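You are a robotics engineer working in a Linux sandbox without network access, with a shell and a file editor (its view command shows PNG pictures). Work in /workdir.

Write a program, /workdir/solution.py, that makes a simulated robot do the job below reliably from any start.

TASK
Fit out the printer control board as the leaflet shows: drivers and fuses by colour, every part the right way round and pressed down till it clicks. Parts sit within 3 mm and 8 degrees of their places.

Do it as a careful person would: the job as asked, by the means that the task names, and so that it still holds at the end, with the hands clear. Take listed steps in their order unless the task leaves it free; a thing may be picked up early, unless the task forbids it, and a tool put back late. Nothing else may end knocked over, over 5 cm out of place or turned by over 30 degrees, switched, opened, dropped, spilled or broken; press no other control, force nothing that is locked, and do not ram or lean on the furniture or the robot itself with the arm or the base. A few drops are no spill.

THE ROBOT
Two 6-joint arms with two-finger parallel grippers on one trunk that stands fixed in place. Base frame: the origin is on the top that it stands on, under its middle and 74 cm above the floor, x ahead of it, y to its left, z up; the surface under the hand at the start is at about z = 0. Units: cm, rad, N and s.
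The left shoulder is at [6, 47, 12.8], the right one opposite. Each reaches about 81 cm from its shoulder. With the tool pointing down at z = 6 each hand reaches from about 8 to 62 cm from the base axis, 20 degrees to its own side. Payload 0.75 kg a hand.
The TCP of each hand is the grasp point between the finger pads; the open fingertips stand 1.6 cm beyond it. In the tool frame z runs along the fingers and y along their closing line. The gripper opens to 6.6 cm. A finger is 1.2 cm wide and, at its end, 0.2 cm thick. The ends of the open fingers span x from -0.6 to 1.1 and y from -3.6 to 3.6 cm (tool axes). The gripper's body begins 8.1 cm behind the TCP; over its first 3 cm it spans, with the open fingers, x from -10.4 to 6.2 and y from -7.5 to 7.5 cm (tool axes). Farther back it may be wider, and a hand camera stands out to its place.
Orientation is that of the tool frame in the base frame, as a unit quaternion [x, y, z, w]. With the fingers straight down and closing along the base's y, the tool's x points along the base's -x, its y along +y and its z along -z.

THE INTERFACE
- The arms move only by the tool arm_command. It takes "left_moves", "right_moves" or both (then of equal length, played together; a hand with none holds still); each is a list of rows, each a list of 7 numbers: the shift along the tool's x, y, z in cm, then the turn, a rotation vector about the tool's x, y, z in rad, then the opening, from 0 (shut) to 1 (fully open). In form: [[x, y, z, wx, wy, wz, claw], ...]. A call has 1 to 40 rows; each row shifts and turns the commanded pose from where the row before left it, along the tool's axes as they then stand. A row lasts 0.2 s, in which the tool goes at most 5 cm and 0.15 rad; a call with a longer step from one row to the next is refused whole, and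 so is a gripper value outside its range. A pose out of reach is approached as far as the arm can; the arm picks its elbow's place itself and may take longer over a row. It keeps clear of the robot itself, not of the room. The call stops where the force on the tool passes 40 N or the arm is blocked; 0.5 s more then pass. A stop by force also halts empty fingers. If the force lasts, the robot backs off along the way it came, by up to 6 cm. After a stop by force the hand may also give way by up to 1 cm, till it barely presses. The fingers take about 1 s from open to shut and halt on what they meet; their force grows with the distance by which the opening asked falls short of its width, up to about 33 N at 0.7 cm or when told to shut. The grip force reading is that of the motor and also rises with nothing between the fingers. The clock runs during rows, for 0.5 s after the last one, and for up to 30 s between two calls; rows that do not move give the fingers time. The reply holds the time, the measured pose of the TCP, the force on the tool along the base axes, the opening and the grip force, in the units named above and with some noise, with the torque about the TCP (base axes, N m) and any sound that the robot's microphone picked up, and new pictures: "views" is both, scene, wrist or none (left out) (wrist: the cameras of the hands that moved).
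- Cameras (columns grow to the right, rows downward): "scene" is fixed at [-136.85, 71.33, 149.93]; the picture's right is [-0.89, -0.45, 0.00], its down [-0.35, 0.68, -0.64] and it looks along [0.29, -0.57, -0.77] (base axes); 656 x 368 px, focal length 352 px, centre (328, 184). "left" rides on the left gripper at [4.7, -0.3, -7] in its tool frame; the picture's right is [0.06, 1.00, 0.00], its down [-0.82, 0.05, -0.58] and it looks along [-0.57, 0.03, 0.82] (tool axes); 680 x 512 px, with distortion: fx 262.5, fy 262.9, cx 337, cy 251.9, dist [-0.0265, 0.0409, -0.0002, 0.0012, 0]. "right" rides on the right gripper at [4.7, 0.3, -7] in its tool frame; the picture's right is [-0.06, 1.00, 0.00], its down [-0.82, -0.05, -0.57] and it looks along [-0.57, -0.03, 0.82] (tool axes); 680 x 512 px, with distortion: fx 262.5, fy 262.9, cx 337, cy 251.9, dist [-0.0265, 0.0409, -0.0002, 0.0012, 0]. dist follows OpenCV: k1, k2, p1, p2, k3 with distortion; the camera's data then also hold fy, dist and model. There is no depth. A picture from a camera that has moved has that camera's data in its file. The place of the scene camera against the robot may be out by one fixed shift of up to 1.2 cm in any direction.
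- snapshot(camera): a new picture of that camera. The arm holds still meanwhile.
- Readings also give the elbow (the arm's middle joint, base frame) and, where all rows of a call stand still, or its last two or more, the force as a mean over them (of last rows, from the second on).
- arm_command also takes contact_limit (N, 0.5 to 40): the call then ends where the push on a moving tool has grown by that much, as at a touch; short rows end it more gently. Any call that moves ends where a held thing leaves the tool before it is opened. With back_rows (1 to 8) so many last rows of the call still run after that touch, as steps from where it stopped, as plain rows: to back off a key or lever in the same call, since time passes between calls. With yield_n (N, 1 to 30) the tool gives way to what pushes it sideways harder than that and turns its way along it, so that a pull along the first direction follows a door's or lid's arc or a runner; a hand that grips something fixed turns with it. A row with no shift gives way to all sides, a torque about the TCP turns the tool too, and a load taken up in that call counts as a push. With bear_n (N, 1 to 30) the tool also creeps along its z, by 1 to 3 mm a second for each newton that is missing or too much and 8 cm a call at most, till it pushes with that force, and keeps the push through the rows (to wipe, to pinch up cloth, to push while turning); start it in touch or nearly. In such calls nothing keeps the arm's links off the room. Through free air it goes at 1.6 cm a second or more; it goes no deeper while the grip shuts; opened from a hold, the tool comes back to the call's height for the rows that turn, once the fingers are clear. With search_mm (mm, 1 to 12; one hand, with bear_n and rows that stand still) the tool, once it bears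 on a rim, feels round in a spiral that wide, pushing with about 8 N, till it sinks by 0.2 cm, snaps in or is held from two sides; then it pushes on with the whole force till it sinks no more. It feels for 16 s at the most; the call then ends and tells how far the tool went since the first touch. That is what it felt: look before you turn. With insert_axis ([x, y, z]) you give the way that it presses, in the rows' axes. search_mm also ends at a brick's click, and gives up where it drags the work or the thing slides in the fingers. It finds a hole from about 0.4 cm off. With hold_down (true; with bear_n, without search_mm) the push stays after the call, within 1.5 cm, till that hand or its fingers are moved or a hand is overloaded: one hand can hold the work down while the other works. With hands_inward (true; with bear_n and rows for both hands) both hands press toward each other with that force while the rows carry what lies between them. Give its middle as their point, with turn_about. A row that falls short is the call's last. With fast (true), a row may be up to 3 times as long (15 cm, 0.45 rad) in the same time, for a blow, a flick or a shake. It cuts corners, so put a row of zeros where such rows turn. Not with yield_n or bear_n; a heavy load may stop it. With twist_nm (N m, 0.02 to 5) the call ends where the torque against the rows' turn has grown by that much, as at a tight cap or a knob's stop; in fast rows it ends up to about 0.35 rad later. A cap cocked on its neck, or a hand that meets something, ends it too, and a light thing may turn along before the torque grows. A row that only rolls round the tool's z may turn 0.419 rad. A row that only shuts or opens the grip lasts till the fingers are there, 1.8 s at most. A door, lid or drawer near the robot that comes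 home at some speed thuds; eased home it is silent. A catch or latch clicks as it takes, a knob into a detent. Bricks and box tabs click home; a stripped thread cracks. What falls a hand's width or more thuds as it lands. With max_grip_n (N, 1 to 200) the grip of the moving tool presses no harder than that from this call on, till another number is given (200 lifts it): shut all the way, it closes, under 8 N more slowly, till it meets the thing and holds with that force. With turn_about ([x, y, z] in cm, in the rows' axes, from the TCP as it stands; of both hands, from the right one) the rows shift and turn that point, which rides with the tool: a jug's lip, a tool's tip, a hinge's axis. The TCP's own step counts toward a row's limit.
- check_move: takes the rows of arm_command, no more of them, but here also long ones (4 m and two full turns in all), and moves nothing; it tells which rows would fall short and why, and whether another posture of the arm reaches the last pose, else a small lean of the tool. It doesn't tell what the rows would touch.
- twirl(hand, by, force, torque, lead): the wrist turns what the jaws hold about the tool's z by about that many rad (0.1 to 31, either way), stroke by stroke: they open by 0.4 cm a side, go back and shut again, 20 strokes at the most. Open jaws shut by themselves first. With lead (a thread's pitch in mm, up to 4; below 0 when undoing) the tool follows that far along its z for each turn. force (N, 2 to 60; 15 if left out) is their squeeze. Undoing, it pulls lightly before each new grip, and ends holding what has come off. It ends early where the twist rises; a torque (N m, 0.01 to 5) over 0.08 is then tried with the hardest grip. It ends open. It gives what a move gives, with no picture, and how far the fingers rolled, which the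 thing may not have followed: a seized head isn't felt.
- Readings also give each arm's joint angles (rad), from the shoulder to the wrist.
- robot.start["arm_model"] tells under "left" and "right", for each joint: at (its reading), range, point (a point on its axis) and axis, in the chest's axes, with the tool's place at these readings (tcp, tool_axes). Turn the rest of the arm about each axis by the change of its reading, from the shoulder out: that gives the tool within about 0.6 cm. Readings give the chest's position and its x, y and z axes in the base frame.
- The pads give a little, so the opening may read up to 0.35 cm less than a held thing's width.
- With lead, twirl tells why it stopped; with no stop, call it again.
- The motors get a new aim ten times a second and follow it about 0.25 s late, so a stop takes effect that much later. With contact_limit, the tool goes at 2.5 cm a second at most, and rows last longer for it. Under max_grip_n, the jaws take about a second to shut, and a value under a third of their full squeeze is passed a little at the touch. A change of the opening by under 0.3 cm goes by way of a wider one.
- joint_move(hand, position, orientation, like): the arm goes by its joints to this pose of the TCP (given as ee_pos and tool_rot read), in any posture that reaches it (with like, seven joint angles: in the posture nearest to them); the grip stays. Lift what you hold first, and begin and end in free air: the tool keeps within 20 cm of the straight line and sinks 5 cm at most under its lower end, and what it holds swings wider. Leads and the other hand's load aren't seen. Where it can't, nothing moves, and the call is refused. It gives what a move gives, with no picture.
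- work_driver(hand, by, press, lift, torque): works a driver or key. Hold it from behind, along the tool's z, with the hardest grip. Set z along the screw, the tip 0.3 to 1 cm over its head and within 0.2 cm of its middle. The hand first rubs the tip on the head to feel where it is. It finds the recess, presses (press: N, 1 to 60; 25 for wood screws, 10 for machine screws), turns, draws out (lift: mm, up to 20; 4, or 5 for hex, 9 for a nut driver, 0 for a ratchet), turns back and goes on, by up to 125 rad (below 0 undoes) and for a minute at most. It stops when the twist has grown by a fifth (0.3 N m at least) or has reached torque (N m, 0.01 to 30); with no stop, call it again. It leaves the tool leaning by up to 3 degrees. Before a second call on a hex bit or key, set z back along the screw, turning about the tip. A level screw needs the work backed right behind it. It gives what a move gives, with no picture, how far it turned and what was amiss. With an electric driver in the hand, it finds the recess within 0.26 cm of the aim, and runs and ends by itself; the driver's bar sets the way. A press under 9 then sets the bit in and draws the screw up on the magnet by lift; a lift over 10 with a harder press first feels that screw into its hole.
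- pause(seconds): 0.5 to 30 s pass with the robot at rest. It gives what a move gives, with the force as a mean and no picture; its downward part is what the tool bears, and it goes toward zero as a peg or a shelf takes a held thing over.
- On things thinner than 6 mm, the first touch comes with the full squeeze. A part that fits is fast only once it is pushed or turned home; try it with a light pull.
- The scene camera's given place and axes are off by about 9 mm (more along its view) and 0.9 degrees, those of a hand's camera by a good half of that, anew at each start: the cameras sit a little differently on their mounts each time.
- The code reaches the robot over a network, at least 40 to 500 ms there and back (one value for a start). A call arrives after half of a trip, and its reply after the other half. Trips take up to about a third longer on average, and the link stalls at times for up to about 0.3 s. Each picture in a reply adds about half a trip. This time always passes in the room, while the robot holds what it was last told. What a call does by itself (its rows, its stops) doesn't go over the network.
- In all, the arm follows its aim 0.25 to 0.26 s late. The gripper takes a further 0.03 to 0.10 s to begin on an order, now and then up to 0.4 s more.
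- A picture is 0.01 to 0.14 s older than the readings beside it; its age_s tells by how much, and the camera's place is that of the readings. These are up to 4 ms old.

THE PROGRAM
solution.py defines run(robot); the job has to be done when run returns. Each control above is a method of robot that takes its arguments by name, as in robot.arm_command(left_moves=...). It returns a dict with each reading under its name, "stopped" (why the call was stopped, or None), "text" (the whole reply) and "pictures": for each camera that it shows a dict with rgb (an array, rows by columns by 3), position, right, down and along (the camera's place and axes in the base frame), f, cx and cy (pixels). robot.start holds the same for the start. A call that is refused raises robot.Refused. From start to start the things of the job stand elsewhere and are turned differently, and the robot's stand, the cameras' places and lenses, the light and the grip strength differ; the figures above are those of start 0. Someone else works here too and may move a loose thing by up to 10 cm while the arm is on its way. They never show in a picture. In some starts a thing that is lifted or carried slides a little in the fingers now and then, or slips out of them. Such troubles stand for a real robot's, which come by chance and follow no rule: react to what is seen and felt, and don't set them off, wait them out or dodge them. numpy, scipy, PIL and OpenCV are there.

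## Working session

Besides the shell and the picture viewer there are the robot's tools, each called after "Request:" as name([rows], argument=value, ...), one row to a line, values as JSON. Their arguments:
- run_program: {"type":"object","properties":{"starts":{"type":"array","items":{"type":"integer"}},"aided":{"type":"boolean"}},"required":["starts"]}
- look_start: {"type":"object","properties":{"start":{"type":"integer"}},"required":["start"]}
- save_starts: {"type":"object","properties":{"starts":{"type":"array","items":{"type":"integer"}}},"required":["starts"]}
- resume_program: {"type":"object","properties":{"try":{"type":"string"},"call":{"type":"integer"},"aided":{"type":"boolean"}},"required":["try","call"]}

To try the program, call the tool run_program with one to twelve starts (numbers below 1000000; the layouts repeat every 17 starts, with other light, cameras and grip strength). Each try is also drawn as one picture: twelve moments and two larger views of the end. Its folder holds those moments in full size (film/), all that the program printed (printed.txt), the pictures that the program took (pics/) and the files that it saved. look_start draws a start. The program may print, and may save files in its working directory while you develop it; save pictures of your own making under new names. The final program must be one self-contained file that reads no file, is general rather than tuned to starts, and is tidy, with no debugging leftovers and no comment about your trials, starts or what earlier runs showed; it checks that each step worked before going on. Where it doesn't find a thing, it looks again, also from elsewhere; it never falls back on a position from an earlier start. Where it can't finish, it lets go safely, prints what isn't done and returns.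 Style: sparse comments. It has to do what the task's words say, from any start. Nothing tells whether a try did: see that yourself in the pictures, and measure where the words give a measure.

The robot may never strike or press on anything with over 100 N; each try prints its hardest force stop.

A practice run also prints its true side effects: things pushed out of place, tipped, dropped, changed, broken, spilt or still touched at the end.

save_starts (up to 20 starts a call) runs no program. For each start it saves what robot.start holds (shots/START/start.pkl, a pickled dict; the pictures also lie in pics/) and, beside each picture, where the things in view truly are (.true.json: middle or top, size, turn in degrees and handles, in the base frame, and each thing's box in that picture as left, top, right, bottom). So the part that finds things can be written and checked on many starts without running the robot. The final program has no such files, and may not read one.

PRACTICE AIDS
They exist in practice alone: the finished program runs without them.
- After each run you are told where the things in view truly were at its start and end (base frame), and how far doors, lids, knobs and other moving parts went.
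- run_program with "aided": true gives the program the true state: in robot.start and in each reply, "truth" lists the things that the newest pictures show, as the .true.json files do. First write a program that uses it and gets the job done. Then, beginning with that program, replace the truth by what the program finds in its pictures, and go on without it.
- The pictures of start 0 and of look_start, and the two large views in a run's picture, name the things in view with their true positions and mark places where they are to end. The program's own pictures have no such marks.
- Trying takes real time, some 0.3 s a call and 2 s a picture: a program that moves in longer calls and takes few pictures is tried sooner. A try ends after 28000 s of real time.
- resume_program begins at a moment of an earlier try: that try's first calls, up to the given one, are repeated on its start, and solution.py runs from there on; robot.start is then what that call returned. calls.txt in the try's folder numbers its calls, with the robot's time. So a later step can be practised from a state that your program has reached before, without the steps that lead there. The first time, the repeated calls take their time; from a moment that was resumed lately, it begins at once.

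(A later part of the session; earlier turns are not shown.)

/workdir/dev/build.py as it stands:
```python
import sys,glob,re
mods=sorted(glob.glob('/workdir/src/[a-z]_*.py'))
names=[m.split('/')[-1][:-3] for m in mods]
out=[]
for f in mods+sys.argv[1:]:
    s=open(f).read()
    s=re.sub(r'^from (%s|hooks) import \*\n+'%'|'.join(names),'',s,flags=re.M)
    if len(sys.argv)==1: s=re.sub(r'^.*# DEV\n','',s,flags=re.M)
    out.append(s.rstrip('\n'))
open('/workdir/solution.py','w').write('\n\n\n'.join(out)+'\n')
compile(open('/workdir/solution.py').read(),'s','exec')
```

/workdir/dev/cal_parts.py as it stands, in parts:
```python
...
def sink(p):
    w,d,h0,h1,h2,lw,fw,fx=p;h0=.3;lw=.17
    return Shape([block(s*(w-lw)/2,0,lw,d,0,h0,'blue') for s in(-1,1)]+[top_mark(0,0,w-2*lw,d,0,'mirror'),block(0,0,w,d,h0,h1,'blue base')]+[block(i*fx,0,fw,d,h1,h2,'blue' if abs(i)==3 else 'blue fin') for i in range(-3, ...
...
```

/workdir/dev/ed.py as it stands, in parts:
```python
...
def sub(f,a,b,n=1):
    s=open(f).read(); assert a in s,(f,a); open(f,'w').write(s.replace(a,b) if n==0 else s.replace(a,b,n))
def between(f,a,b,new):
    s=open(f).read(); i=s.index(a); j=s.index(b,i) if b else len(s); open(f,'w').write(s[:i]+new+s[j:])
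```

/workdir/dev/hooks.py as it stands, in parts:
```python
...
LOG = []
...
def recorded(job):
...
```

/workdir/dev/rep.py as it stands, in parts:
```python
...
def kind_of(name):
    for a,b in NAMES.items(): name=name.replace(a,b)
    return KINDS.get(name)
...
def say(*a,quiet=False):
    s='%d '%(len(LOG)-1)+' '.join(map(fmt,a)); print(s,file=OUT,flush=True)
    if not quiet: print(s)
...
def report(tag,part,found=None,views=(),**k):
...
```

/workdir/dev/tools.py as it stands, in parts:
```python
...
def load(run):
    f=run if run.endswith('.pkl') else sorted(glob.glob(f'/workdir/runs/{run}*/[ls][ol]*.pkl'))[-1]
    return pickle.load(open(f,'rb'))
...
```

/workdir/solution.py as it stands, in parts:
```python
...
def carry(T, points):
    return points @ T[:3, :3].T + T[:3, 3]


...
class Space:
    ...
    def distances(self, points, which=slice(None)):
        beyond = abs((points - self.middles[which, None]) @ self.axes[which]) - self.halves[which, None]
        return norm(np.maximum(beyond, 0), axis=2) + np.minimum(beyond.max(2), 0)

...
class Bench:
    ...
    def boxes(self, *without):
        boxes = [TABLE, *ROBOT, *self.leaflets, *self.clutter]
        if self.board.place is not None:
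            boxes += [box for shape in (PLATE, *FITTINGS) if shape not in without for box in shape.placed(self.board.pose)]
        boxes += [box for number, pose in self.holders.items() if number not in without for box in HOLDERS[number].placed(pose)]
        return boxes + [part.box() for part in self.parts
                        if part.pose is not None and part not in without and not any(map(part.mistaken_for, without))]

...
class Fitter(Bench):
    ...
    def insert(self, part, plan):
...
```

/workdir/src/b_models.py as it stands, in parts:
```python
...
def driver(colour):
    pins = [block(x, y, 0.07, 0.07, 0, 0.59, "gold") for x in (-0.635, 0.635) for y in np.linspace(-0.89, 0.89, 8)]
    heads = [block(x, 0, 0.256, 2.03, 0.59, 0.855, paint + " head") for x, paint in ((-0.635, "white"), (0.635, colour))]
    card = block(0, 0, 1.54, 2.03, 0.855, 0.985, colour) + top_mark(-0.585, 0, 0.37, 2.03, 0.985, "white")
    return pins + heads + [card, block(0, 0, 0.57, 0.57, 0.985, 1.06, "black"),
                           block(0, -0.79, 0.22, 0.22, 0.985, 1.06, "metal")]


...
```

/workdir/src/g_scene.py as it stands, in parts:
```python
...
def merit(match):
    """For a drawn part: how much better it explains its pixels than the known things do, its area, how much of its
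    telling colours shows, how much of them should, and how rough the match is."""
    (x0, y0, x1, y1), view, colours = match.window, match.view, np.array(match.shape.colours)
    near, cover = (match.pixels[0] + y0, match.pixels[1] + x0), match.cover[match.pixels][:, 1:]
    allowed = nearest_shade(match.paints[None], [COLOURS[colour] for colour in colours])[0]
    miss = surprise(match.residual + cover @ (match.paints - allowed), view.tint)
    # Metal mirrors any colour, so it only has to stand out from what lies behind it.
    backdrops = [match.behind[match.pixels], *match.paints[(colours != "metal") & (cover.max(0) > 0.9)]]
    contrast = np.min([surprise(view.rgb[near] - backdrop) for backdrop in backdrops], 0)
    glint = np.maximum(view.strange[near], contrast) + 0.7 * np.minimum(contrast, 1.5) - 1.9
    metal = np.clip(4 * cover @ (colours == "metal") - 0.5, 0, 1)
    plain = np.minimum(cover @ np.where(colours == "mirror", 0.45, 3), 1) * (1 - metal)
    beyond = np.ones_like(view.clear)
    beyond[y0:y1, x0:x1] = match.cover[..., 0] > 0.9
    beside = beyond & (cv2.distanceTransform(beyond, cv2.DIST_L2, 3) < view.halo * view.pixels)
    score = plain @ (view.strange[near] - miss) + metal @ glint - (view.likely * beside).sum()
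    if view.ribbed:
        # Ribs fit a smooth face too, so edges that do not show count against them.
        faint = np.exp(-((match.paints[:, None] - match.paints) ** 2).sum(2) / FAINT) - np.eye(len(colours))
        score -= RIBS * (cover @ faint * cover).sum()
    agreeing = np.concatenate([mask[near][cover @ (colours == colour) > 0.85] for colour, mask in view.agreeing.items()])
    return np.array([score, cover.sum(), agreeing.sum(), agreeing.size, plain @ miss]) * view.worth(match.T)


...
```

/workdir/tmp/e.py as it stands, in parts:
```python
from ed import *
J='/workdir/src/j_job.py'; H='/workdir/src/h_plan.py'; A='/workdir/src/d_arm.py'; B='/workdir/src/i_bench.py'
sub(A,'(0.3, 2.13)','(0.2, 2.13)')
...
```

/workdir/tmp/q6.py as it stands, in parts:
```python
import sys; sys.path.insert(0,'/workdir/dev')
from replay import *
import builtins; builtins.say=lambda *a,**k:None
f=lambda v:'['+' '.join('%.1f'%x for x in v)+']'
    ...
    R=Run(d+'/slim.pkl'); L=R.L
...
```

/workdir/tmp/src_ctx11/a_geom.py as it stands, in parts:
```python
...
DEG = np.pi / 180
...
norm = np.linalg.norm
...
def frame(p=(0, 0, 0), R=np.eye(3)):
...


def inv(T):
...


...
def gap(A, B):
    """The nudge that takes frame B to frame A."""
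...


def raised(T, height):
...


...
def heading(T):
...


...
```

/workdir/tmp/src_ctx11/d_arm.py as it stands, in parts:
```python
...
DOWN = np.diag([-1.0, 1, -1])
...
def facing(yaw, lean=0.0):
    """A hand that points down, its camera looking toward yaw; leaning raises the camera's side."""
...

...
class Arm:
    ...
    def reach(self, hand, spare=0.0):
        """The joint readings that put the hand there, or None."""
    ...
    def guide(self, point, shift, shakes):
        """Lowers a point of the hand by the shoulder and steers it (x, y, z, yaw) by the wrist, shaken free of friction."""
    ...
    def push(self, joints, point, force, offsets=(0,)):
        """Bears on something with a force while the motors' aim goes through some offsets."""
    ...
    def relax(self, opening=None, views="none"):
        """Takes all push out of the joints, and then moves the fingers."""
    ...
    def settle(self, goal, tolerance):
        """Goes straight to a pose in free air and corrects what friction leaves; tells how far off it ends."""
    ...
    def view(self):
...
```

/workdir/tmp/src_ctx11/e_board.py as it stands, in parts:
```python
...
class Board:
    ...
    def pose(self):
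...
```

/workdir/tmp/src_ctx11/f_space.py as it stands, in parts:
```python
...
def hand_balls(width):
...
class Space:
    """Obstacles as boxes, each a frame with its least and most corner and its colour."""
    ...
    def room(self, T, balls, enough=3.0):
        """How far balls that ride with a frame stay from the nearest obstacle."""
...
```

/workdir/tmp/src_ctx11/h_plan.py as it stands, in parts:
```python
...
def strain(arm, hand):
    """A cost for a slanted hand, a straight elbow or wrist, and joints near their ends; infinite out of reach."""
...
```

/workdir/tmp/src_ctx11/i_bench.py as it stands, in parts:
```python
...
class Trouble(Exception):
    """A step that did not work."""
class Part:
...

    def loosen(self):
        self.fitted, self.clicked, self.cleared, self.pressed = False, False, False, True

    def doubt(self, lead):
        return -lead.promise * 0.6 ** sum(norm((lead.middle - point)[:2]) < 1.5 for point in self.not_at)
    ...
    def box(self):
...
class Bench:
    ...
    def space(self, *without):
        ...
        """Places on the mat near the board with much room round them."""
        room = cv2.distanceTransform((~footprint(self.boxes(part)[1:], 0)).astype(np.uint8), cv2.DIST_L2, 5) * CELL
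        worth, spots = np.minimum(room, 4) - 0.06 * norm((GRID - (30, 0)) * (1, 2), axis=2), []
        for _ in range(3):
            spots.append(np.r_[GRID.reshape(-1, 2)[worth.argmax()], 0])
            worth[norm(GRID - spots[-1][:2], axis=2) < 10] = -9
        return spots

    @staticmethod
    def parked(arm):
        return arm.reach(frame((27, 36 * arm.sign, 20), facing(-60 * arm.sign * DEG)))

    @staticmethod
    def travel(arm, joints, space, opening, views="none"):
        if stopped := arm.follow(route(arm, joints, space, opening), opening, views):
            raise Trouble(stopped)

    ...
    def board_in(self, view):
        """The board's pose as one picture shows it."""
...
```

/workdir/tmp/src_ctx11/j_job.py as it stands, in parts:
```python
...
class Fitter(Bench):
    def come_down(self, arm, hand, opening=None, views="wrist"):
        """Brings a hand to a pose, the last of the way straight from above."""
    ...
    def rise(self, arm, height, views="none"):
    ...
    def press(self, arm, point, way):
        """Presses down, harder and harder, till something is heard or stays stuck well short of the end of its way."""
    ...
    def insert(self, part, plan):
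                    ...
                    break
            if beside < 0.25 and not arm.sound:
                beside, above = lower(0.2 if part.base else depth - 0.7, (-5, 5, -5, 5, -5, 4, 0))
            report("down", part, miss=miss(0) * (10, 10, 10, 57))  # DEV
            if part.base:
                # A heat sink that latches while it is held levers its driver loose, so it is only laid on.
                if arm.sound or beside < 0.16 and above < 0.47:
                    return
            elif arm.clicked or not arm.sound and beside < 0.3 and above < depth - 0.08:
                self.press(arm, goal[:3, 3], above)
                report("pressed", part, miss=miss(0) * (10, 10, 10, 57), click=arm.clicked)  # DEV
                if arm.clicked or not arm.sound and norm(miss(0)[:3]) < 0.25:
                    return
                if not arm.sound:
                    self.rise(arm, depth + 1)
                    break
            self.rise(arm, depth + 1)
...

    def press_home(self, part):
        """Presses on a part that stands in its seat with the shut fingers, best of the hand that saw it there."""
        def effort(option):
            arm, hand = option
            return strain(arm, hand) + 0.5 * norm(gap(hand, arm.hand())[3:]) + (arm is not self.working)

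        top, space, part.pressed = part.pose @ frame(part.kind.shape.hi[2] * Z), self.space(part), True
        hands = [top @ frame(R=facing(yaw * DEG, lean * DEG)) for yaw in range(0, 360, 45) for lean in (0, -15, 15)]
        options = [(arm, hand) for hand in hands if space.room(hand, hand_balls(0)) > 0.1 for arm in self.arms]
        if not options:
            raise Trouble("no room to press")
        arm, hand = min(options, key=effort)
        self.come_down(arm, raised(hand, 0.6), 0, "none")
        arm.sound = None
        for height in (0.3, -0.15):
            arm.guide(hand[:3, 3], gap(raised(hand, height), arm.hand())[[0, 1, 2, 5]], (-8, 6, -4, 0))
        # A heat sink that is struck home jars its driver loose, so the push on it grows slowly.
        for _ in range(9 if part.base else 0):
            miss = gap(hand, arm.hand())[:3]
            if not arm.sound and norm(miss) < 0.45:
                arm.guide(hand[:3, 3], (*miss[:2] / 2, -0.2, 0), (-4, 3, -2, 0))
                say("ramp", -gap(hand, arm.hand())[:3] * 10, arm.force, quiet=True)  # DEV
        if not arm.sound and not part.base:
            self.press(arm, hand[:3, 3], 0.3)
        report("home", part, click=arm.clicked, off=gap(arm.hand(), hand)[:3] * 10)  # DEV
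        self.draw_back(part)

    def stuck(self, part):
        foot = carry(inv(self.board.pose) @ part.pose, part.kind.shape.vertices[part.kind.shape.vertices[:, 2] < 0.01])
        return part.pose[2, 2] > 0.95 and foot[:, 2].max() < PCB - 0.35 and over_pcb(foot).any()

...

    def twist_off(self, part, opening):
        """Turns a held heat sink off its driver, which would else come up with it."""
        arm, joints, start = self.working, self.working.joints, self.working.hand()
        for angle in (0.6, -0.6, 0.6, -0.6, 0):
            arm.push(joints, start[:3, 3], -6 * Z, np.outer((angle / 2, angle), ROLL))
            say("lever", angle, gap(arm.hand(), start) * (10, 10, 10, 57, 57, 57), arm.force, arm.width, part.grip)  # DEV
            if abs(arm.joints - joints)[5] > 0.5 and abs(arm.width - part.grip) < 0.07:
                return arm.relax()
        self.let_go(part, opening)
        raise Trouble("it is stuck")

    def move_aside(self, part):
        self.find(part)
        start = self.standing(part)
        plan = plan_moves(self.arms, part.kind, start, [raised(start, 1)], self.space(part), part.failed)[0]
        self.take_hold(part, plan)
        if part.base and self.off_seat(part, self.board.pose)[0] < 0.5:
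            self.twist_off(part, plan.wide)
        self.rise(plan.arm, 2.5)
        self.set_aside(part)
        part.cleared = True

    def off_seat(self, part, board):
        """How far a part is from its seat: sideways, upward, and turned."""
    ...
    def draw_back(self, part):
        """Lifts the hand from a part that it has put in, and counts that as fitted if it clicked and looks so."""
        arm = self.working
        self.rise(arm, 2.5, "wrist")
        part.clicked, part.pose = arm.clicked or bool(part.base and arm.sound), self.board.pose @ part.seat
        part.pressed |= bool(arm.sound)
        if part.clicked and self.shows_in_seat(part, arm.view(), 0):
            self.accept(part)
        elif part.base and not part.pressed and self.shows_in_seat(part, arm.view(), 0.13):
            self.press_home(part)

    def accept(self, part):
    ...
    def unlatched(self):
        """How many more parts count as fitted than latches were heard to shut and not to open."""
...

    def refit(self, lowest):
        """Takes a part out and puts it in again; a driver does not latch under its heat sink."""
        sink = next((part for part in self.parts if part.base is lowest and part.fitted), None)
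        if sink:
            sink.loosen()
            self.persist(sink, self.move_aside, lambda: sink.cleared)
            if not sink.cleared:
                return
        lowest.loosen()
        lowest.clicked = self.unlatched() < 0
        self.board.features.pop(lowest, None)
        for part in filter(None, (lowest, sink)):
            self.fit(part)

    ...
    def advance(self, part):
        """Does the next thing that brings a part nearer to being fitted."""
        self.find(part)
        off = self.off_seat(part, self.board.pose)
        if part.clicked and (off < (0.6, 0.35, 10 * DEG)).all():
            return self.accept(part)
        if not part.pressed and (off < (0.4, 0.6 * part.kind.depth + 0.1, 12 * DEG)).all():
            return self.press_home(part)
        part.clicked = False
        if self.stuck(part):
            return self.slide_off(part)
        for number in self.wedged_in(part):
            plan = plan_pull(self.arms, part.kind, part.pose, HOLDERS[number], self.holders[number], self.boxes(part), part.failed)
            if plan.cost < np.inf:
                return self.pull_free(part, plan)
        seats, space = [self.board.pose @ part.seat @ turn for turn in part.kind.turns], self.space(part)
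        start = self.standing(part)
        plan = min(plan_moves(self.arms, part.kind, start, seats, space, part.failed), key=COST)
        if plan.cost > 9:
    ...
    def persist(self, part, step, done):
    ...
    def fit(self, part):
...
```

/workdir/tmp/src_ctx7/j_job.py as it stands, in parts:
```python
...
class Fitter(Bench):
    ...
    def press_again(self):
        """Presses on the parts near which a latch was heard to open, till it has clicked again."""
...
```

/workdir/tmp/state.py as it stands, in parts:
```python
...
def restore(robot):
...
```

```bash
cd /workdir; ./py tmp/q6.py | cut -c1-150
```

```text
03152 red r n4 d[0 0 12] y0 T0| [-1.7 -0.3 -1.4][-2.3 -3.1 4.5] [-1.0 -0.0 -2.1][-4.7 -7.9 5.2] yaw0 l0 
03153 pur r n4 d[0 0 12] y-1 T0| [-2.1 1.0 -1.0][1.7 6 6.7] [-0.9 0.6 -0.7][-2.1 -3.7 7.6] yaw0 l12 
03154 pur r n3 d[0 0 12] y-1 T0| [-0.4 -2.5 -0.4][-4.7 -9 0.1] [0.6 0.6 -1.2][2.9 5.6 3.9] yaw-1 l1 
03155 pur l n3 d[0 0 12] y0 T0| [-1.5 -0.0 3.2][2.2 -2.2 3.4] [-2.0 0.4 -1.8][-0.7 0.5 6.5] yaw179 l2 
03155 pur l n3 d[0 0 12] y1 T0| [-0.4 0.1 3.5][1.8 -3.1 5] [0.2 0.1 -1.4][2.7 -3.3 6.6] yaw0 l2 
03155 red l n3 d[0 0 12] y1 T0| [0.3 0.4 3.3][1.4 -3.3 4.6] [-0.3 1.1 -0.7][-3.4 5.2 5.7] yaw0 l11 
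03156 pur r n3 d[0 0 12] y-1 T0| [-0.7 -0.9 0.8][1.6 5.1 4.8] [-0.1 -0.8 -0.8][-2 -4.4 5.2] yaw-178 l18 
03157 red l n10 d[0 0 12] y0 T0| [0.4 -1.4 -2.0][-6.8 16.3 8] [1.1 -1.0 -2.0][0.4 -1 12.6] yaw178 l19 
03157 red r n3 d[0 0 12] y1 T0| [-0.7 -1.1 1.8][2.5 4.3 4.8] [-0.9 -0.7 -1.3][-4.6 -6.2 2] yaw0 l1 
03158 red l n3 d[0 0 12] y0 T0| [-1.0 0.7 1.8][-1.5 5.6 2.5] [-1.2 -0.1 -1.7][-5.5 11.1 2.8] yaw179 l1 
03160 yel l n4 d[0 0 12] y0 T0| [-0.2 1.0 -0.5][-6.3 15 0.2] [0.1 0.8 -1.5][-4.6 10.9 3.4] yaw0 l2 
03162 red r n3 d[0 0 12] y0 T0| [0.4 -1.0 1.2][-1.4 -1.8 1.9] [0.3 -0.8 -1.0][-4.9 -7.8 2] yaw0 l1 
03247 pur r n5 d[0 0 12] y0 T0| [-1.4 0.5 -0.5][-5.1 -16 5.3] [-0.3 0.3 -0.0][-4.4 -11.3 8.4] yaw-178 l13 
03250 pur l n5 d[0 0 12] y0 T0| [-0.6 -0.4 -1.7][-0.2 1.3 4.8] [-0.8 -0.3 -2.3][-1 2.2 8] yaw179 l3 
03251 pur r n4 d[0 0 12] y0 T0| [-0.3 -0.2 -0.3][-1.9 -2.7 4.5] [-0.4 -0.6 -1.1][-5.5 -8.7 4.7] yaw0 l1 
03253 pur l n3 d[0 0 12] y0 T0| [-0.5 0.8 2.6][-1.1 0.7 4.3] [0.6 1.1 -1.6][-2.1 4.6 4.1] yaw179 l2 
03254 pur r n5 d[0 0 12] y0 T0| [0.5 -0.4 -1.7][-2.5 -5.5 2.6] [0.5 -0.3 -2.3][0.4 0.2 7.5] yaw-1 l2 
03255 pur l n3 d[0 0 12] y1 T0| [0.4 0.7 3.1][0.2 -1.4 3] [-0.2 1.7 -1.7][-3 4.1 5.6] yaw-179 l2 
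03352 pur l n4 d[0 0 12] y0 T0| [0.3 0.2 0.6][-0.8 2.6 5.1] [0.4 0.1 -0.3][0 1.8 9.1] yaw-89 l0 
03352 red r n3 d[0 0 12] y0 T0| [-2.7 -0.3 1.5][0.9 3.4 4.2] [-0.7 0.6 0.4][-3.6 -10.1 3.7] yaw-134 l15 
03352 yel l n3 d[0 0 12] y0 T0| [-0.3 1.2 2.0][-0.9 1.3 2.9] [-0.2 1.2 -0.6][-5.7 14.8 3.4] yaw0 l13 
03352 pin r n3 d[0 0 12] y0 T0| [-0.6 -0.9 2.2][1.5 2.2 3.7] [-0.2 -1.4 -1.8][-2.6 -6.3 4.2] yaw-179 l1 
03352 yel r n3 d[0 0 12] y0 T0| [-1.6 -0.5 1.0][-0.8 -2.1 2.2] [-1.4 -0.3 -0.7][-5 -8.7 3.4] yaw0 l2 
03353 pur l n4 d[0 0 12] y-1 T0| [0.3 -0.7 -1.0][-0.9 1.8 2.6] [0.1 -0.6 -1.9][-0.5 -1.3 5.5] yaw179 l1 
03353 red l n3 d[0 0 12] y0 T0| [0.6 1.3 1.9][-2.2 4.7 2.6] [0.4 1.2 -1.5][-3.9 12.7 1.1] yaw-179 l1 
03353 pur l n3 d[0 0 12] y0 T0| [-1.4 0.3 2.2][0.6 -0.3 4.9] [-0.2 0.1 -1.7][2 -3.7 5.6] yaw0 l0 
03353 yel r n4 d[0 0 12] y0 T0| [-0.6 -0.9 -0.9][-4.8 -8.2 2.1] [0.5 0.3 -2.1][-0.5 -0.6 6] yaw0 l1 <<<<snap, pop
03353 yel r n4 d[0 0 12] y0 T0| [-0.4 0.6 -1.2][1.8 4 5] [-0.5 0.6 -2.0][-3.4 -7.7 3.5] yaw-179 l1 
03353 pin l n3 d[0 0 12] y0 T0| [0.4 1.6 1.0][-4.9 12.8 1.1] [0.1 -0.9 -0.2][-5.2 17.7 1.8] yaw0 l11 
03354 pur r n4 d[0 0 12] y0 T0| [0.3 0.4 -0.7][2.5 4.1 5.4] [0.3 0.6 -1.9][-1.8 -4.3 5.8] yaw0 l0 
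03354 red r n3 d[0 0 12] y0 T0| [0.1 -1.4 2.1][0.7 -0.1 2.1] [-0.5 0.3 -1.3][-5.9 -10 2.1] yaw0 l1 
03355 pur l n5 d[0 0 12] y0 T0| [0.3 -0.2 -1.0][-0.1 -1.3 4.8] [0.2 -0.0 -1.8][-0.7 2.1 8.3] yaw0 l2 
03355 red l n4 d[0 0 12] y0 T0| [0.3 -0.4 0.1][-0.3 0.6 3.5] [0.5 -0.7 -1.6][-7.7 12.6 1.5] yaw-179 l2 
03355 pur l n4 d[0 0 12] y0 T0| [-0.5 0.4 -0.6][0.8 -1.9 5.1] [-0.6 0.5 -1.3][-3 5 6.3] yaw0 l3 
03355 yel r n3 d[0 0 12] y0 T0| [-0.6 -0.9 2.5][1.4 3.8 4.4] [0.4 0.1 -0.9][2.7 5.8 8.4] yaw0 l1 
03355 pin r n3 d[0 0 12] y0 T0| [-1.6 0.1 1.4][2 1.3 2.9] [-1.3 -0.8 -1.4][-5 -9.3 2.3] yaw0 l2 
03356 pur r n4 d[0 0 12] y0 T0| [-0.7 -1.4 -1.6][-3 -6.2 3.8] [1.0 -0.5 -1.8][4.4 11.7 9.7] yaw-177 l17 
03356 red r n3 d[0 0 12] y0 T0| [-0.7 -0.6 0.3][-4.1 -9.6 0.3] [0.2 -0.2 -0.1][-5.8 -12.3 1.8] yaw-178 l16 
03356 yel r n3 d[0 0 12] y1 T0| [-0.9 -2.2 -0.4][-6 -9.7 0.9] [0.1 -0.2 -0.9][-1.2 -1.1 3.3] yaw2 l0 
03356 red l n3 d[0 0 12] y0 T0| [-1.6 0.2 2.3][0.2 -0.2 4.1] [-0.4 -0.3 0.2][-1.8 3.9 7.1] yaw92 l15 
03357 pur r n3 d[0 0 12] y-1 T0| [-0.9 -0.3 1.8][2.9 4.4 4.8] [-1.2 0.0 -0.3][-1.4 -1.3 5.3] yaw0 l11 
03357 red r n4 d[0 0 12] y0 T0| [-0.2 -0.3 -0.8][-2.5 -3.7 4.5] [0.2 -0.3 -1.3][0.5 -0.9 7.4] yaw0 l3 
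03357 yel r n3 d[0 0 12] y0 T0| [-0.6 -0.1 2.5][2.4 2.1 5.3] [-0.4 0.0 -1.5][-1.9 -4.7 3.1] yaw-179 l3 
03357 pin r n3 d[0 0 12] y0 T0| [-0.5 -0.3 2.1][1.9 2.9 5.5] [-0.1 -0.8 -2.0][-3.2 -3.6 2.3] yaw-179 l1 
03357 yel r n3 d[0 0 12] y0 T0| [-1.3 -0.4 1.9][1.7 3 4.4] [-1.2 -0.5 -1.4][0.4 0.1 5.9] yaw-179 l2 
03358 pur l n3 d[0 0 12] y0 T0| [-0.1 1.2 1.5][-2.3 4.6 2.6] [-0.3 1.2 -0.8][-2.8 10 4.2] yaw0 l13 
03358 red l n3 d[0 0 12] y0 T0| [-0.0 0.4 2.5][-0.4 0.4 3.8] [-0.6 0.5 -1.5][-1.8 3.2 5.3] yaw-179 l1 
03358 yel r n3 d[0 0 12] y0 T0| [-1.2 -0.3 1.4][-0.4 -0.1 2.9] [-1.4 0.4 -0.6][-2.2 -4.8 4.3] yaw0 l4 
03359 pur r n3 d[0 0 12] y0 T0| [-0.6 -0.9 1.0][1.6 3 4.2] [-0.5 -1.0 -1.9][-7 -17.5 0.9] yaw179 l3 
03359 red r n3 d[0 0 12] y0 T0| [0.3 -1.0 0.9][-2 -4 2.8] [0.0 -1.0 -1.1][-3 -6.7 4.6] yaw0 l0 
03359 pur l n4 d[0 0 12] y-1 T0| [-0.1 0.8 -0.6][-2 4.5 4.1] [-0.2 0.6 -1.3][-0.8 1.8 6.6] yaw135 l0 
03359 yel r n3 d[0 0 12] y0 T0| [-1.6 -1.0 2.2][-1.9 -2.3 4.2] [-0.4 0.1 -0.1][-3 -6.4 4.9] yaw0 l2 <<<<snap, pop
03359 yel r n3 d[0 0 12] y-1 T0| [-0.1 -0.7 1.0][-1 -1.8 2.6] [-0.0 -0.9 0.0][-7.1 -12.5 4.8] yaw0 l2 
03359 pin r n3 d[0 0 12] y0 T0| [-0.4 -0.1 1.1][-1.3 -2.4 4] [-0.4 -0.5 -0.2][-2.6 -5 4.9] yaw179 l0 
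03360 pur r n4 d[0 0 12] y0 T0| [0.0 0.0 1.2][-1.8 -6.1 2.6] [0.0 -0.3 -1.6][-3.1 -7.3 1.8] yaw-179 l3 
03360 red l n5 d[0 0 12] y0 T0| [-0.6 -0.5 -1.0][-0.9 1.8 4.1] [-0.6 -0.8 -1.9][0.7 -2 7.2] yaw-179 l2 
03360 pur l n3 d[0 0 12] y0 T0| [0.3 0.4 1.7][0.8 -2.2 3.3] [-0.3 0.7 -0.9][-2 3.4 1.6] yaw1 l1 
03360 yel l n4 d[0 0 12] y0 T0| [0.7 -1.8 -0.0][-0.8 1.8 3.6] [0.5 -1.4 -1.3][0.1 0.5 4.7] yaw1 l1 
```

```bash
cd /workdir; cp -r src tmp/src_ctx12; cat > tmp/e1.py <<'EOF'
from ed import *
J='/workdir/src/j_job.py'; G='/workdir/src/g_scene.py'; I='/workdir/src/i_bench.py'
sub(G,'/ FAINT)','/ 600)'); sub(G,'RIBS * ','2 * ')
sub(I,'''    def loosen(self):
        self.fitted, self.clicked, self.cleared, self.pressed = False, False, False, True

''','')
sub(J,'beside < 0.3 and above','beside < 0.22 and above')
between(J,'    def press_home(self, part):','    def stuck(self, part):','''    def fingers_on(self, part, width):
        """An arm, best the one that saw a part in its seat, and the pose of its hand with the fingertips on the part."""
        def effort(option):
            arm, hand = option
            leaning = 9 * width * norm(hand[:2, 2])
            return strain(arm, hand) + 0.5 * norm(gap(hand, arm.hand())[3:]) + (arm is not self.working) + leaning

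        top, space, part.pressed = part.pose @ frame(part.kind.shape.hi[2] * Z), self.space(part), True
        hands = [frame(top[:3, 3], facing(heading(top) + yaw * DEG, lean * DEG))
                 for yaw in range(0, 360, 180 if width else 45) for lean in (0, -15, 15)]
        options = [(arm, hand) for hand in hands if space.room(hand, hand_balls(width)) > 0.1 for arm in self.arms]
        if not options:
            raise Trouble("no room to press")
        return min(options, key=effort)

    def press_home(self, part):
        """Presses on a part that stands in its seat; a heat sink rocks on its chip unless the fingers are apart."""
        width = 0.7 if part.base else 0
        arm, hand = self.fingers_on(part, width)
        self.come_down(arm, raised(hand, 0.6), width, "none")
        arm.sound = None
        for height in (0.3, -0.15):
            arm.guide(hand[:3, 3], gap(raised(hand, height), arm.hand())[[0, 1, 2, 5]], (-8, 6, -4, 0))
        # A heat sink that is struck home jars its driver loose, so the push on it grows slowly.
        for _ in range(7 if part.base else 0):
            miss = gap(hand, arm.hand())[:3]
            if not arm.sound and norm(miss) < 0.45:
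                arm.guide(hand[:3, 3], (*miss[:2] / 2, -0.2, 0), (-4, 3, -2, 0))
                say("ramp", -gap(hand, arm.hand())[:3] * 10, arm.force, quiet=True)  # DEV
        if not arm.sound and not part.base:
            self.press(arm, hand[:3, 3], 0.3)
        report("home", part, click=arm.clicked, off=gap(arm.hand(), hand)[:3] * 10, w=arm.width)  # DEV
        self.draw_back(part)

    def press_astride(self, part):
        """Presses on the ends of a driver that stand out from under its heat sink."""
        arm, hand = self.fingers_on(part, 2.0)
        self.come_down(arm, raised(hand, 2.2), 2.5)
        hand = self.board_in(arm.view()) @ inv(self.board.pose) @ hand
        if arm.settle(raised(hand, 0.5), 0.09) > 0.45:
            raise Trouble("the fingers met something")
        arm.relax(1.55)
        arm.sound = None
        arm.guide(hand[:3, 3], gap(raised(hand, -0.1), arm.hand())[[0, 1, 2, 5]], (-8, 6, -4, 0))
        if not arm.sound:
            self.press(arm, hand[:3, 3], 0.3)
        arm.relax(2.5)
        self.rise(arm, 3)

''')
between(J,'    def twist_off(self, part, opening):','    def move_aside(self, part):','')
sub(J,'''        if part.base and self.off_seat(part, self.board.pose)[0] < 0.5:
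            self.twist_off(part, plan.wide)
''','')
between(J,'    def refit(self, lowest):','    @staticmethod','''    def press_again(self, part):
        """Presses on a fitted part itself, since a push through its heat sink does not latch a driver."""
        part.pressed = False
        if any(other.base is part and other.fitted for other in self.parts):
            self.persist(part, self.press_astride, lambda: part.pressed)
        else:
            part.fitted = False
            self.board.features.pop(part, None)
            self.fit(part)

    def mend_latches(self, latest):
        """Presses on the parts near which a latch was heard to open, till as many have shut again."""
        def distance(part):
            rooms = [Space([part.box()]).room(hand, hand_balls(width), 50) for arm in self.arms for hand, width in arm.pops]
            return min(rooms, default=0) + 1.5 * (part is latest)

        near = sorted((part for part in self.parts if part.fitted), key=distance)
        for part in near[:6] + near[:2]:
            if self.unlatched() > 0:
                say("AGAIN", part.name)  # DEV
                self.press_again(part)
        if self.unlatched() > 0:
            print(f"A latch near the {near[0].name} was heard to open and not to shut again.")
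        self.working.latches += self.unlatched()
        for arm in self.arms:
            arm.pops.clear()

''')
sub(J,'''        part.clicked, part.pose = arm.clicked or bool(part.base and arm.sound), self.board.pose @ part.seat
''','''        part.pose = self.board.pose @ part.seat
        part.clicked |= arm.clicked or bool(part.base and arm.sound)
''')
sub(J,'''        if part.clicked and (off < (0.6, 0.35, 10 * DEG)).all():
            return self.accept(part)
        if not part.pressed and (off < (0.4, 0.6 * part.kind.depth + 0.1, 12 * DEG)).all():
            return self.press_home(part)
''','''        if not part.pressed and (off < (0.4, 0.6 * part.kind.depth + 0.1, 12 * DEG)).all():
            return self.press_home(part)
        if part.clicked and (off < (0.6, 0.35, 10 * DEG)).all():
            return self.accept(part)
''')
EOF
./py tmp/e1.py; sed -n 1,30p dev/ed.py; ./py dev/build.py; ./py dev/lint.py; ./py dev/build.py dev/hooks.py dev/rep.py; grep -n "def heading" -A4 src/a_geom.py; diff <(cat tmp/src_ctx12/j_job.py) src/j_job.py | grep -c .
```

```text
import re
def sub(f,a,b,n=1):
    s=open(f).read(); assert a in s,(f,a); open(f,'w').write(s.replace(a,b) if n==0 else s.replace(a,b,n))
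def between(f,a,b,new):
    s=open(f).read(); i=s.index(a); j=s.index(b,i) if b else len(s); open(f,'w').write(s[:i]+new+s[j:])
unused {'run'}
attrs? {'append', 'update'}
lines 2225 longest 132
71:def heading(T):
72-    return np.arctan2(T[1, 0], T[0, 0])
73-
74-
75-def on_table(x, y, yaw):
123
```

```bash
cd /workdir; cut -c1-220 tmp/state.py | tail -25; cat dev/mkresume.py | cut -c1-200 | head -40
```

```text
import base64
STATES=pickle.loads(base64.b64decode(b'gASVI3MAAAAAAABdlCh9lCiMBWJveGVzlF2UKCiMFm51bXB5Ll9jb3JlLm11bHRpYXJyYXmUjAxfcmVjb25zdHJ1Y3SUk5SMBW51bXB5lIwHbmRhcnJheZSTlEsAhZRDAWKUh5RSlChLAUsESwSGlGgHjAVkdHlwZZSTlIwCZjiUiYiHlFKUK
def restore(robot):
    S=min(STATES,key=lambda s:norm(np.subtract(s['pos'],robot.start[s['side']+'_ee_pos']))+0.01*abs(s['t']-robot.start['time_s']))
    print(S['name'],np.subtract(S['pos'],robot.start[S['side']+'_ee_pos'])*10)
    robot.start=dict(robot.start,heard=None,pictures={s:dict(position=[0,0,0],right=X,down=Y,along=Z) for s in('left','right')})
    F=Fitter(robot); F.board.place=S['calib']['place']; F.clutter=S['boxes']
    for a in F.arms:
        a.aim=a.reach(S['aims'][a.side]@TIPS,-1); a.opening=S['opening'][a.side]
        a.__dict__.update(S['calib']['arms'][a.side]); a.learn(False)
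        if a.side==S['side']: F.working=a
    for p in F.parts:
        d=S['parts'].get(p.name)
        if d:
            p.pose,p.seen,p.goal=d['pose'],True,d.get('goal')
            if d['done']: F.accept(p); F.working.latches+=1
            if p.name==S['cur']:
                part=p; p.held=d['held']; p.grip=F.working.width
    return F,part
from replay import *
import sys,base64
def state(f,n):
    L=load('/workdir/runs/%s/slim.pkl'%f)
    c=[d for e in L for d in notes(e,'calib')][-1]
    aims={}; opening={'left':6.6,'right':6.6}
    for e in L[1:n+1]:
        a=e['args']
        if e['call']=='joint_move': aims[a['hand']]=frame(a['position'],Rotation.from_quat(a['orientation']).as_matrix())
        for s in opening:
            for r in a.get(s+'_moves',[]): aims[s]=aims[s]@frame(r[:3],rot(np.array(r[3:6]))); opening[s]=r[6]*6.6
    parts={}
    for e in L[:n+1]:
        for t,d in e.get('notes',[]):
            if 'name' in d:
                p=parts.setdefault(d['name'],{}); p.update(pose=d['found'] if t=='exam' else d['pose'],held=d['held'],done=t=='done'); cur=d['name']
                if 'goal' in d: p['goal']=d['goal']
    B=on_table(*c['place']); boxes=[d['boxes'] for e in L[:n+1] for t,d in e.get('notes',[]) if 'boxes' in d][-1]
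    boxes=[(b[0].round(3),*b[1:]) for b in boxes[18:] if (abs(carry(inv(B)@b[0],np.add(b[1],b[2])/2)[:2])>(11,7)).any()]
    side='left' if 'left_moves' in L[n]['args'] or L[n]['args'].get('hand')=='left' else 'right'
    return dict(boxes=boxes,calib=c,aims=aims,opening=opening,parts=parts,cur=cur,side=side,t=L[n]['time_s'],pos=L[n][side+'_ee_pos'],name='%s:%d'%(f,n))
S=[state(x.split(':')[0],int(x.split(':')[1])) for x in sys.argv[1:]]
open('/workdir/tmp/state.py','w').write('''import base64
STATES=pickle.loads(base64.b64decode(%r))
def restore(robot):
    S=min(STATES,key=lambda s:norm(np.subtract(s['pos'],robot.start[s['side']+'_ee_pos']))+0.01*abs(s['t']-robot.start['time_s']))
    print(S['name'],np.subtract(S['pos'],robot.start[S['side']+'_ee_pos'])*10)
    robot.start=dict(robot.start,heard=None,pictures={s:dict(position=[0,0,0],right=X,down=Y,along=Z) for s in('left','right')})
    F=Fitter(robot); F.board.place=S['calib']['place']; F.clutter=S['boxes']
    for a in F.arms:
        a.aim=a.reach(S['aims'][a.side]@TIPS,-1); a.opening=S['opening'][a.side]
        a.__dict__.update(S['calib']['arms'][a.side]); a.learn(False)
        if a.side==S['side']: F.working=a
    for p in F.parts:
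        d=S['parts'].get(p.name)
        if d:
            p.pose,p.seen,p.goal=d['pose'],True,d.get('goal')
            if d['done']: F.accept(p); F.working.latches+=1
            if p.name==S['cur']:
                part=p; p.held=d['held']; p.grip=F.working.width
```

```bash
cd /workdir; cat > tmp/x6.py <<'EOF'
def tr(tag,sink,arm):
    e=LOG[-1]; T=e.get('truth') or []
    d=[t for t in T if kind_of(t['name']) is sink.base.kind]; s=[]
    if d:
        d=d[0]; k=min([t for t in T if 'sink' in t['name']],key=lambda t:norm(np.subtract(t['centre'],d['centre'])),default=d)
        s=[np.array(d['centre']),d['tilt'],np.array(k['centre']),k['tilt']]
    say(tag,e.get('heard') or '',*s)
def loosen(F,sink):
    arm,hand=F.fingers_on(sink.base,2.0)
    F.come_down(arm,raised(hand,2.2),2.5,'none')
    arm.settle(raised(hand,0.4),0.09); arm.relax(0); start=arm.hand(); arm.sound=None
    for force in(4,6,9,12,18):
        arm.push(arm.reach(start,-1),start[:3,3],force*Z)
        if arm.sound: break
    arm.push(arm.reach(start,-1),start[:3,3],-2*Z)
    arm.relax(2.5); F.rise(arm,2.5,'wrist'); tr('loosened',sink,arm)
def job(robot):
    F,part=restore(robot); arm=F.working
    sink=F.parts[6]; arm.latches-=1; arm.pops=[(sink.pose@frame(1.6*Z,DOWN),0.0)]
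    F.mend_latches(sink)
    for k in (5,4,6,5,4,6,5,4):
        sink=F.parts[k]; loosen(F,sink); F.mend_latches(sink); tr('mended',sink,arm)
    print([(i,e['heard']) for i,e in enumerate(LOG) if e.get('heard')])
run=recorded(job)
EOF
./py dev/build.py dev/hooks.py dev/rep.py tmp/state.py tmp/x6.py
```

```text
(no output)
```

Request:
resume_program(try="033_start59", call=359, aided=true)

```text
start 59: the program ran to its end; ended at 1558 s after 244 calls; force stops 0; side effects: none; picture: runs/035_start59/film.png
truly, at the start (base frame, cm): purple motor driver middle [38.2, 25.2, 0.6], turned 172.0 degrees; red motor driver middle [42.2, 7.1, 0.6], turned 105.0 degrees; yellow motor driver middle [39.6, 13.4, 0.6], turned -68.0 degrees; pink motor driver middle [27.0, 8.8, 0.6], turned 109.0 degrees; brown fuse middle [27.2, -2.7, 1.7], turned -88.0 degrees; wide terminal plug middle [22.7, -17.3, 1.2], turned -178.0 degrees; narrow terminal plug middle [34.0, -6.3, 1.2], turned -47.0 degrees; relay middle [36.5, 3.3, 1.5], turned -52.0 degrees; radio module middle [36.9, -14.5, 0.8], turned -78.0 degrees; memory card middle [21.1, 18.6, 2.2], turned -90.0 degrees; memory stick middle [21.1, 13.2, 2.9], turned -90.0 degrees; heat sink middle [32.6, -2.6, 0.8], turned 158.0 degrees; heat sink middle [39.7, -23.6, 0.8], turned -33.0 degrees; leaflet middle [56.0, 3.6, 13.3], turned -86.0 degrees; fuse holder middle [26.7, -23.3, 0.7], turned -90.0 degrees; driver holder middle [26.7, 16.0, 0.9], turned -90.0 degrees
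truly, at the end (base frame, cm): purple motor driver middle [27.1, 4.0, 2.0], turned -90.0 degrees; red motor driver middle [27.1, 0.7, 2.0], turned -90.0 degrees; yellow motor driver middle [27.1, -2.6, 2.0], turned -90.0 degrees; pink motor driver middle [27.1, -5.9, 2.0], turned -90.0 degrees; brown fuse middle [13.5, 0.5, 0.3], turned -163.0 degrees; red fuse middle [6.9, -8.0, 0.3], turned 14.0 degrees; blue fuse middle [10.4, -13.3, 0.3], turned 137.0 degrees; wide terminal plug middle [22.7, -17.3, 1.2], turned -178.0 degrees; narrow terminal plug middle [34.0, -6.3, 1.2], turned -47.0 degrees; relay middle [36.5, 3.3, 1.5], turned -52.0 degrees; radio module middle [36.9, -14.5, 0.8], turned -78.0 degrees; heat sink middle [27.1, 0.7, 3.1], turned -90.0 degrees; heat sink middle [27.1, 4.0, 3.1], turned -90.0 degrees; heat sink middle [27.1, -2.6, 3.1], turned 90.0 degrees; driver holder middle [26.7, 16.0, 0.9], turned -90.0 degrees; fuse holder middle [26.7, -23.3, 0.7], turned -90.0 degrees
033_start59:359 [ 0.  -0.2  0.4]
0 AGAIN yellow driver
0 TROUBLE yellow driver no room to press
1 AGAIN heat sink of the yellow driver
184 loosened  [27.1 0.7 2.0] 0 [27.1 0.7 3.2] 0
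184 AGAIN red driver
192 AGAIN heat sink of the purple driver
233 AGAIN heat sink of the red driver
242 AGAIN yellow driver
^^^^^^^^^^^^^^^^^^^^^^^^^^^^^^^^^^^^^^^
  File "solution.py", line 2222, in persist
    step(part)
    ~~~~^^^^^^
  File "solution.py", line 2170, in advance
    self.find(part)
    ~~~~~~~~~^^^^^^
  File "solution.py", line 1780, in find
    self.take_stock([self.look(*at) for at in self.lookouts])
    ~~~~~~~~~~~~~~~^^^^^^^^^^^^^^^^^^^^^^^^^^^^^^^^^^^^^^^^^^
  File "solution.py", line 1662, in take_stock
    self.holders, self.leaflets, self.clutter = self.holders | chart.holders(), chart.leaflets(), []
                                                                                ~~~~~~~~~~~~~~^^
  File "solution.py", line 1255, in leaflets
    count, labels = cv2.connectedComponents((white & (GRID[..., 0] > 40)).astype(np.uint8))
                                             ~~~~~~^~~~~~~~~~~~~~~~~~~~~
ValueError: operands could not be broadcast together with shapes (4,1) (400,280) 

calls 245 pics 60 real 574 cpu 23
```

```bash
cd /workdir; cut -c1-190 runs/035_start59/out.txt | tail -n +8 | head -90
```

```text
0 AGAIN yellow driver
0 TROUBLE yellow driver no room to press
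1 AGAIN heat sink of the yellow driver
3 exam sink yellow driver fit 1.91 a 0.99 d [0.2 0.4 0.2] 0 lead 5.34 B 3.79 at [27.9 -2.7 3.1] t0 err [8.3 -1.4 -0.2] T0 y-180
9 ramp [-1.4 0.5 0.7] [-1.3 -2.5 10.4]
10 ramp [-1.4 0.6 0.6] [-4.8 -7.6 11.4]
11 ramp [-1.6 0.8 0.5] [-5.3 -9.0 13.8]
12 ramp [-1.6 0.8 0.5] [-3.0 -3.8 16.9]
13 ramp [-1.5 1.1 0.4] [-2.4 -1.2 21.2]
14 ramp [-1.6 1.2 0.4] [-6.3 -10.6 20.4]
15 ramp [-1.6 1.2 0.4] [-7.7 -12.2 21.7]
15 home sink yellow driver click False off [-1.6 1.2 0.4] w 0.77
18 exam sink yellow driver fit 1.86 a 0.99 d [0.4 0.1 0.8] 0 lead 2.76 B 3.79 at [27.9 -2.8 3.1] t0 err [8.5 -1.7 0.4] T0 y-0
18 plan sink yellow driver right 2.45 tip [0.0 -0.0 5.4] dir [0.0 0.0 -1.0] w 1.91 2.61
21 pre sink yellow driver fit 1.37 a 0.96 d [-0.1 0.2 0.9] 0 err [8.4 -1.5 1.3] T0 y-0
23 grip sink yellow driver miss 0.05 width -0.09 off [-0.0 -0.2 -0.4]
24 held sink yellow driver fit 0.63 a 0.93 d [0.0 0.0 -0.4] 0 err [8.4 -1.6 1.1] T0 y0
27 held sink yellow driver fit 1.09 a 0.96 d [-0.0 0.0 0.2] 0 err [8.6 -1.9 1.2] T0 y0
27 hover sink yellow driver board [0.4 0.7 0.6]
28 poise sink yellow driver miss [0.6 1.9 -5.1 -0.1]
29 poise sink yellow driver miss [-0.4 0.8 -3.3 0.1]
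30 poise sink yellow driver miss [-0.3 -0.2 -2.5 0.1]
31 down sink yellow driver miss [0.2 0.1 -1.9 0.2]
33 check sink yellow driver fit 1.34 a 0.97 d [0.0 0.0 0.6] 6 err [8.1 -1.3 0.3] T0 y-180
35 exam sink yellow driver fit 1.88 a 0.98 d [-0.2 -0.2 -0.0] 6 lead 4.91 B 3.78 at [27.9 -2.7 3.2] t0 err [7.9 -1.5 0.3] T0 y0
41 ramp [-0.8 -0.4 -0.8] [-1.2 -3.7 7.7]
42 ramp [-0.6 -0.1 -0.8] [-0.2 -1.6 10.4]
43 ramp [-0.4 -0.1 -1.0] [-2.7 -6.8 12.6]
44 ramp [-0.3 0.1 -1.0] [-3.9 -8.5 14.6]
45 ramp [-0.2 0.3 -1.0] [-7.4 -14.2 15.8]
46 ramp [-0.2 0.3 -1.0] [-5.5 -10.7 19.2]
47 ramp [-0.2 0.3 -1.1] [-9.1 -19.0 19.5]
47 home sink yellow driver click False off [-0.2 0.3 -1.1] w 0.74
50 exam sink yellow driver fit 1.92 a 0.99 d [0.4 0.1 0.7] 0 lead 3.08 B 3.79 at [28.0 -2.8 3.1] t0 err [8.5 -1.7 0.3] T0 y0
50 plan sink yellow driver right 2.46 tip [0.0 -0.0 5.4] dir [0.0 0.0 -1.0] w 1.91 2.61
53 pre sink yellow driver fit 1.90 a 0.97 d [-0.9 -0.2 0.3] 0 err [7.6 -1.8 0.6] T0 y0
55 grip sink yellow driver miss 0.04 width -0.08 off [0.4 -0.2 -0.1]
56 held sink yellow driver fit 0.80 a 0.91 d [0.0 -0.1 0.3] 0 err [7.3 -1.6 0.6] T0 y0
59 held sink yellow driver fit 1.19 a 0.96 d [0.1 -0.0 0.0] 0 err [8.6 -1.1 0.9] T1 y0
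59 hover sink yellow driver board [0.4 0.6 0.6]
60 poise sink yellow driver miss [1.8 2.0 -4.6 0.2]
61 poise sink yellow driver miss [0.0 0.0 -3.6 0.1]
62 poise sink yellow driver miss [-0.4 -0.4 -2.2 -0.1]
63 down sink yellow driver miss [0.2 -0.2 -3.0 -0.1]
65 check sink yellow driver fit 1.17 a 0.97 d [-0.0 -0.2 0.7] 5 err [8.0 -1.3 0.6] T0 y0
67 exam sink yellow driver fit 1.86 a 0.98 d [-0.1 -0.2 -0.5] 6 lead 4.81 B 3.78 at [27.9 -2.8 3.2] t0 err [8.0 -1.6 0.1] T0 y0
73 ramp [0.9 1.0 -0.7] [-1.6 -3.7 7.6]
74 ramp [0.9 0.9 -0.8] [-2.1 -5.6 9.8]
75 ramp [0.8 0.9 -0.9] [-2.9 -7.2 9.8]
76 ramp [0.9 0.9 -0.9] [-3.8 -8.3 12.0]
77 ramp [0.9 0.9 -1.0] [-5.9 -12.4 12.7]
78 ramp [1.0 1.0 -1.0] [-3.2 -6.0 15.8]
79 ramp [1.0 1.0 -1.1] [0.2 -1.0 19.9]
79 home sink yellow driver click False off [1.0 1.0 -1.1] w 0.73
82 exam sink yellow driver fit 1.87 a 0.99 d [0.3 0.4 0.7] 0 lead 2.74 B 3.79 at [27.9 -2.7 3.1] t0 err [8.5 -1.4 0.3] T0 y-180
82 plan sink yellow driver right 2.92 tip [-0.0 0.0 5.4] dir [0.0 0.0 -1.0] w 1.36 2.46
85 pre sink yellow driver fit 1.95 a 0.97 d [-0.1 -0.1 0.1] 0 err [8.3 -1.4 0.4] T0 y-179
88 grip sink yellow driver miss 0.04 width -0.05 off [-0.3 -0.0 -1.1]
89 held sink yellow driver fit 0.98 a 0.97 d [0.0 0.2 -0.3] 0 err [8.7 -2.0 0.3] T0 y179
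92 held sink yellow driver fit 1.08 a 0.97 d [-0.0 -0.0 0.0] 0 err [8.2 -1.4 -0.0] T0 y-180
92 hover sink yellow driver board [-0.2 0.2 2.0]
93 poise sink yellow driver miss [0.9 1.7 -5.1 0.1]
94 poise sink yellow driver miss [-0.0 1.9 -2.7 -0.1]
95 poise sink yellow driver miss [-0.2 -1.1 -1.9 0.1]
96 poise sink yellow driver miss [-0.1 0.2 -1.9 -0.1]
97 down sink yellow driver miss [-0.1 -0.4 -3.5 0.1]
99 check sink yellow driver fit 1.93 a 0.97 d [0.3 -0.2 -0.7] 1 err [8.0 -1.9 1.1] T0 y0
105 ramp [0.7 0.3 -1.6] [-2.1 -4.4 4.7]
106 ramp [0.8 0.6 -1.8] [-2.6 -4.1 7.3]
107 ramp [1.1 1.2 -1.8] [1.3 -0.1 11.4]
108 ramp [1.3 1.1 -1.8] [0.1 -0.8 10.4]
109 ramp [1.1 0.9 -1.9] [-4.7 -10.4 10.0]
110 ramp [1.2 0.9 -1.9] [-4.5 -9.4 12.3]
111 ramp [1.2 0.9 -2.0] [-2.3 -7.3 15.3]
111 home sink yellow driver click False off [1.2 0.9 -2.0] w 0.64
114 exam sink yellow driver fit 1.91 a 0.99 d [0.0 0.2 0.7] 0 lead 2.72 B 3.79 at [27.9 -2.8 3.1] t0 err [8.2 -1.6 0.3] T0 y180
114 plan sink yellow driver right 3.09 tip [-0.0 0.0 5.4] dir [0.0 0.0 -1.0] w 1.36 2.46
118 pre sink yellow driver fit 1.84 a 0.97 d [-0.5 0.2 -0.2] 0 err [7.7 -1.4 0.1] T0 y-180
122 grip sink yellow driver miss 0.15 width -0.09 off [-0.1 -0.7 -0.6]
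123 held sink yellow driver fit 1.49 a 0.97 d [-0.0 -0.3 0.4] 0 err [8.5 -1.5 0.4] T1 y-180
126 held sink yellow driver fit 1.11 a 0.96 d [0.1 0.0 -0.0] 0 err [8.6 -1.8 0.4] T0 y-180
126 hover sink yellow driver board [-0.1 -0.1 2.1]
127 poise sink yellow driver miss [0.6 1.6 -4.6 -0.3]
128 poise sink yellow driver miss [-0.9 0.4 -3.2 0.2]
129 poise sink yellow driver miss [0.5 0.3 -2.4 -0.0]
130 down sink yellow driver miss [0.4 0.5 -3.8 0.0]
132 check sink yellow driver fit 1.90 a 0.97 d [0.2 -0.3 -0.8] 1 err [8.2 -1.9 1.2] T0 y-180
138 ramp [0.7 0.6 -1.6] [-2.0 -3.7 3.3]
139 ramp [0.9 0.6 -1.7] [-1.7 -3.1 4.7]
140 ramp [1.0 0.5 -1.7] [-5.2 -10.6 4.8]
```

```bash
cd /workdir; sed -i 's/if d\[.done.\]: F.accept(p); F.working.latches+=1/if d["done"]: F.accept(p); F.working.latches+=1; p.clicked=p.pressed=True/' tmp/state.py dev/mkresume.py; grep -c "p.clicked=p.pressed" tmp/state.py dev/mkresume.py
./py dev/build.py dev/hooks.py dev/rep.py tmp/state.py tmp/x6.py
cat > tmp/t1.py <<'EOF'
import sys,pickle,os; sys.path.insert(0,'/workdir'); os.chdir('/workdir/tmp')
from solution import *
L=pickle.load(open('/workdir/runs/035_start59/log.pkl','rb'))
class R: start=L[0]
LOG.append({})
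F,p=restore(R)
part=F.parts[2]; top=part.pose@frame(part.kind.shape.hi[2]*Z); boxes=F.boxes(part); sp=Space(boxes)
for yaw in (0,180):
    hand=frame(top[:3,3],facing(heading(top)+yaw*DEG)); B=hand_balls(2.0)
    D=sp.distances(carry(hand,B[:,:3]))-B[:,3]; i,j=np.unravel_index(D.argmin(),D.shape)
    print(yaw,D.min(),i,len(boxes),boxes[i][0][:3,3],boxes[i][1:],B[j])
EOF
./py tmp/t1.py | tail -3
```

```text
tmp/state.py:1
dev/mkresume.py:1
033_start59:359 [ 0.  -0.2  0.4]
0 -0.0033089738696449045 91 92 [28.  -2.9  0.8] (array([-0.2, -0.9,  0. ]), array([0.2, 0.9, 1.9]), 'brown') [-0.2  1.   0.  -0. ]
180 -0.0033089738696449045 91 92 [28.  -2.9  0.8] (array([-0.2, -0.9,  0. ]), array([0.2, 0.9, 1.9]), 'brown') [ 0.2 -1.   0.  -0. ]
```

```bash
cd /workdir; sed -i 's/^    sink=F.parts\[6\]; arm.latches/    for p in F.parts: p.pose=p.pose if p.fitted else None\n&/' tmp/x6.py; ./py dev/build.py dev/hooks.py dev/rep.py tmp/state.py tmp/x6.py
```

```text
(no output)
```

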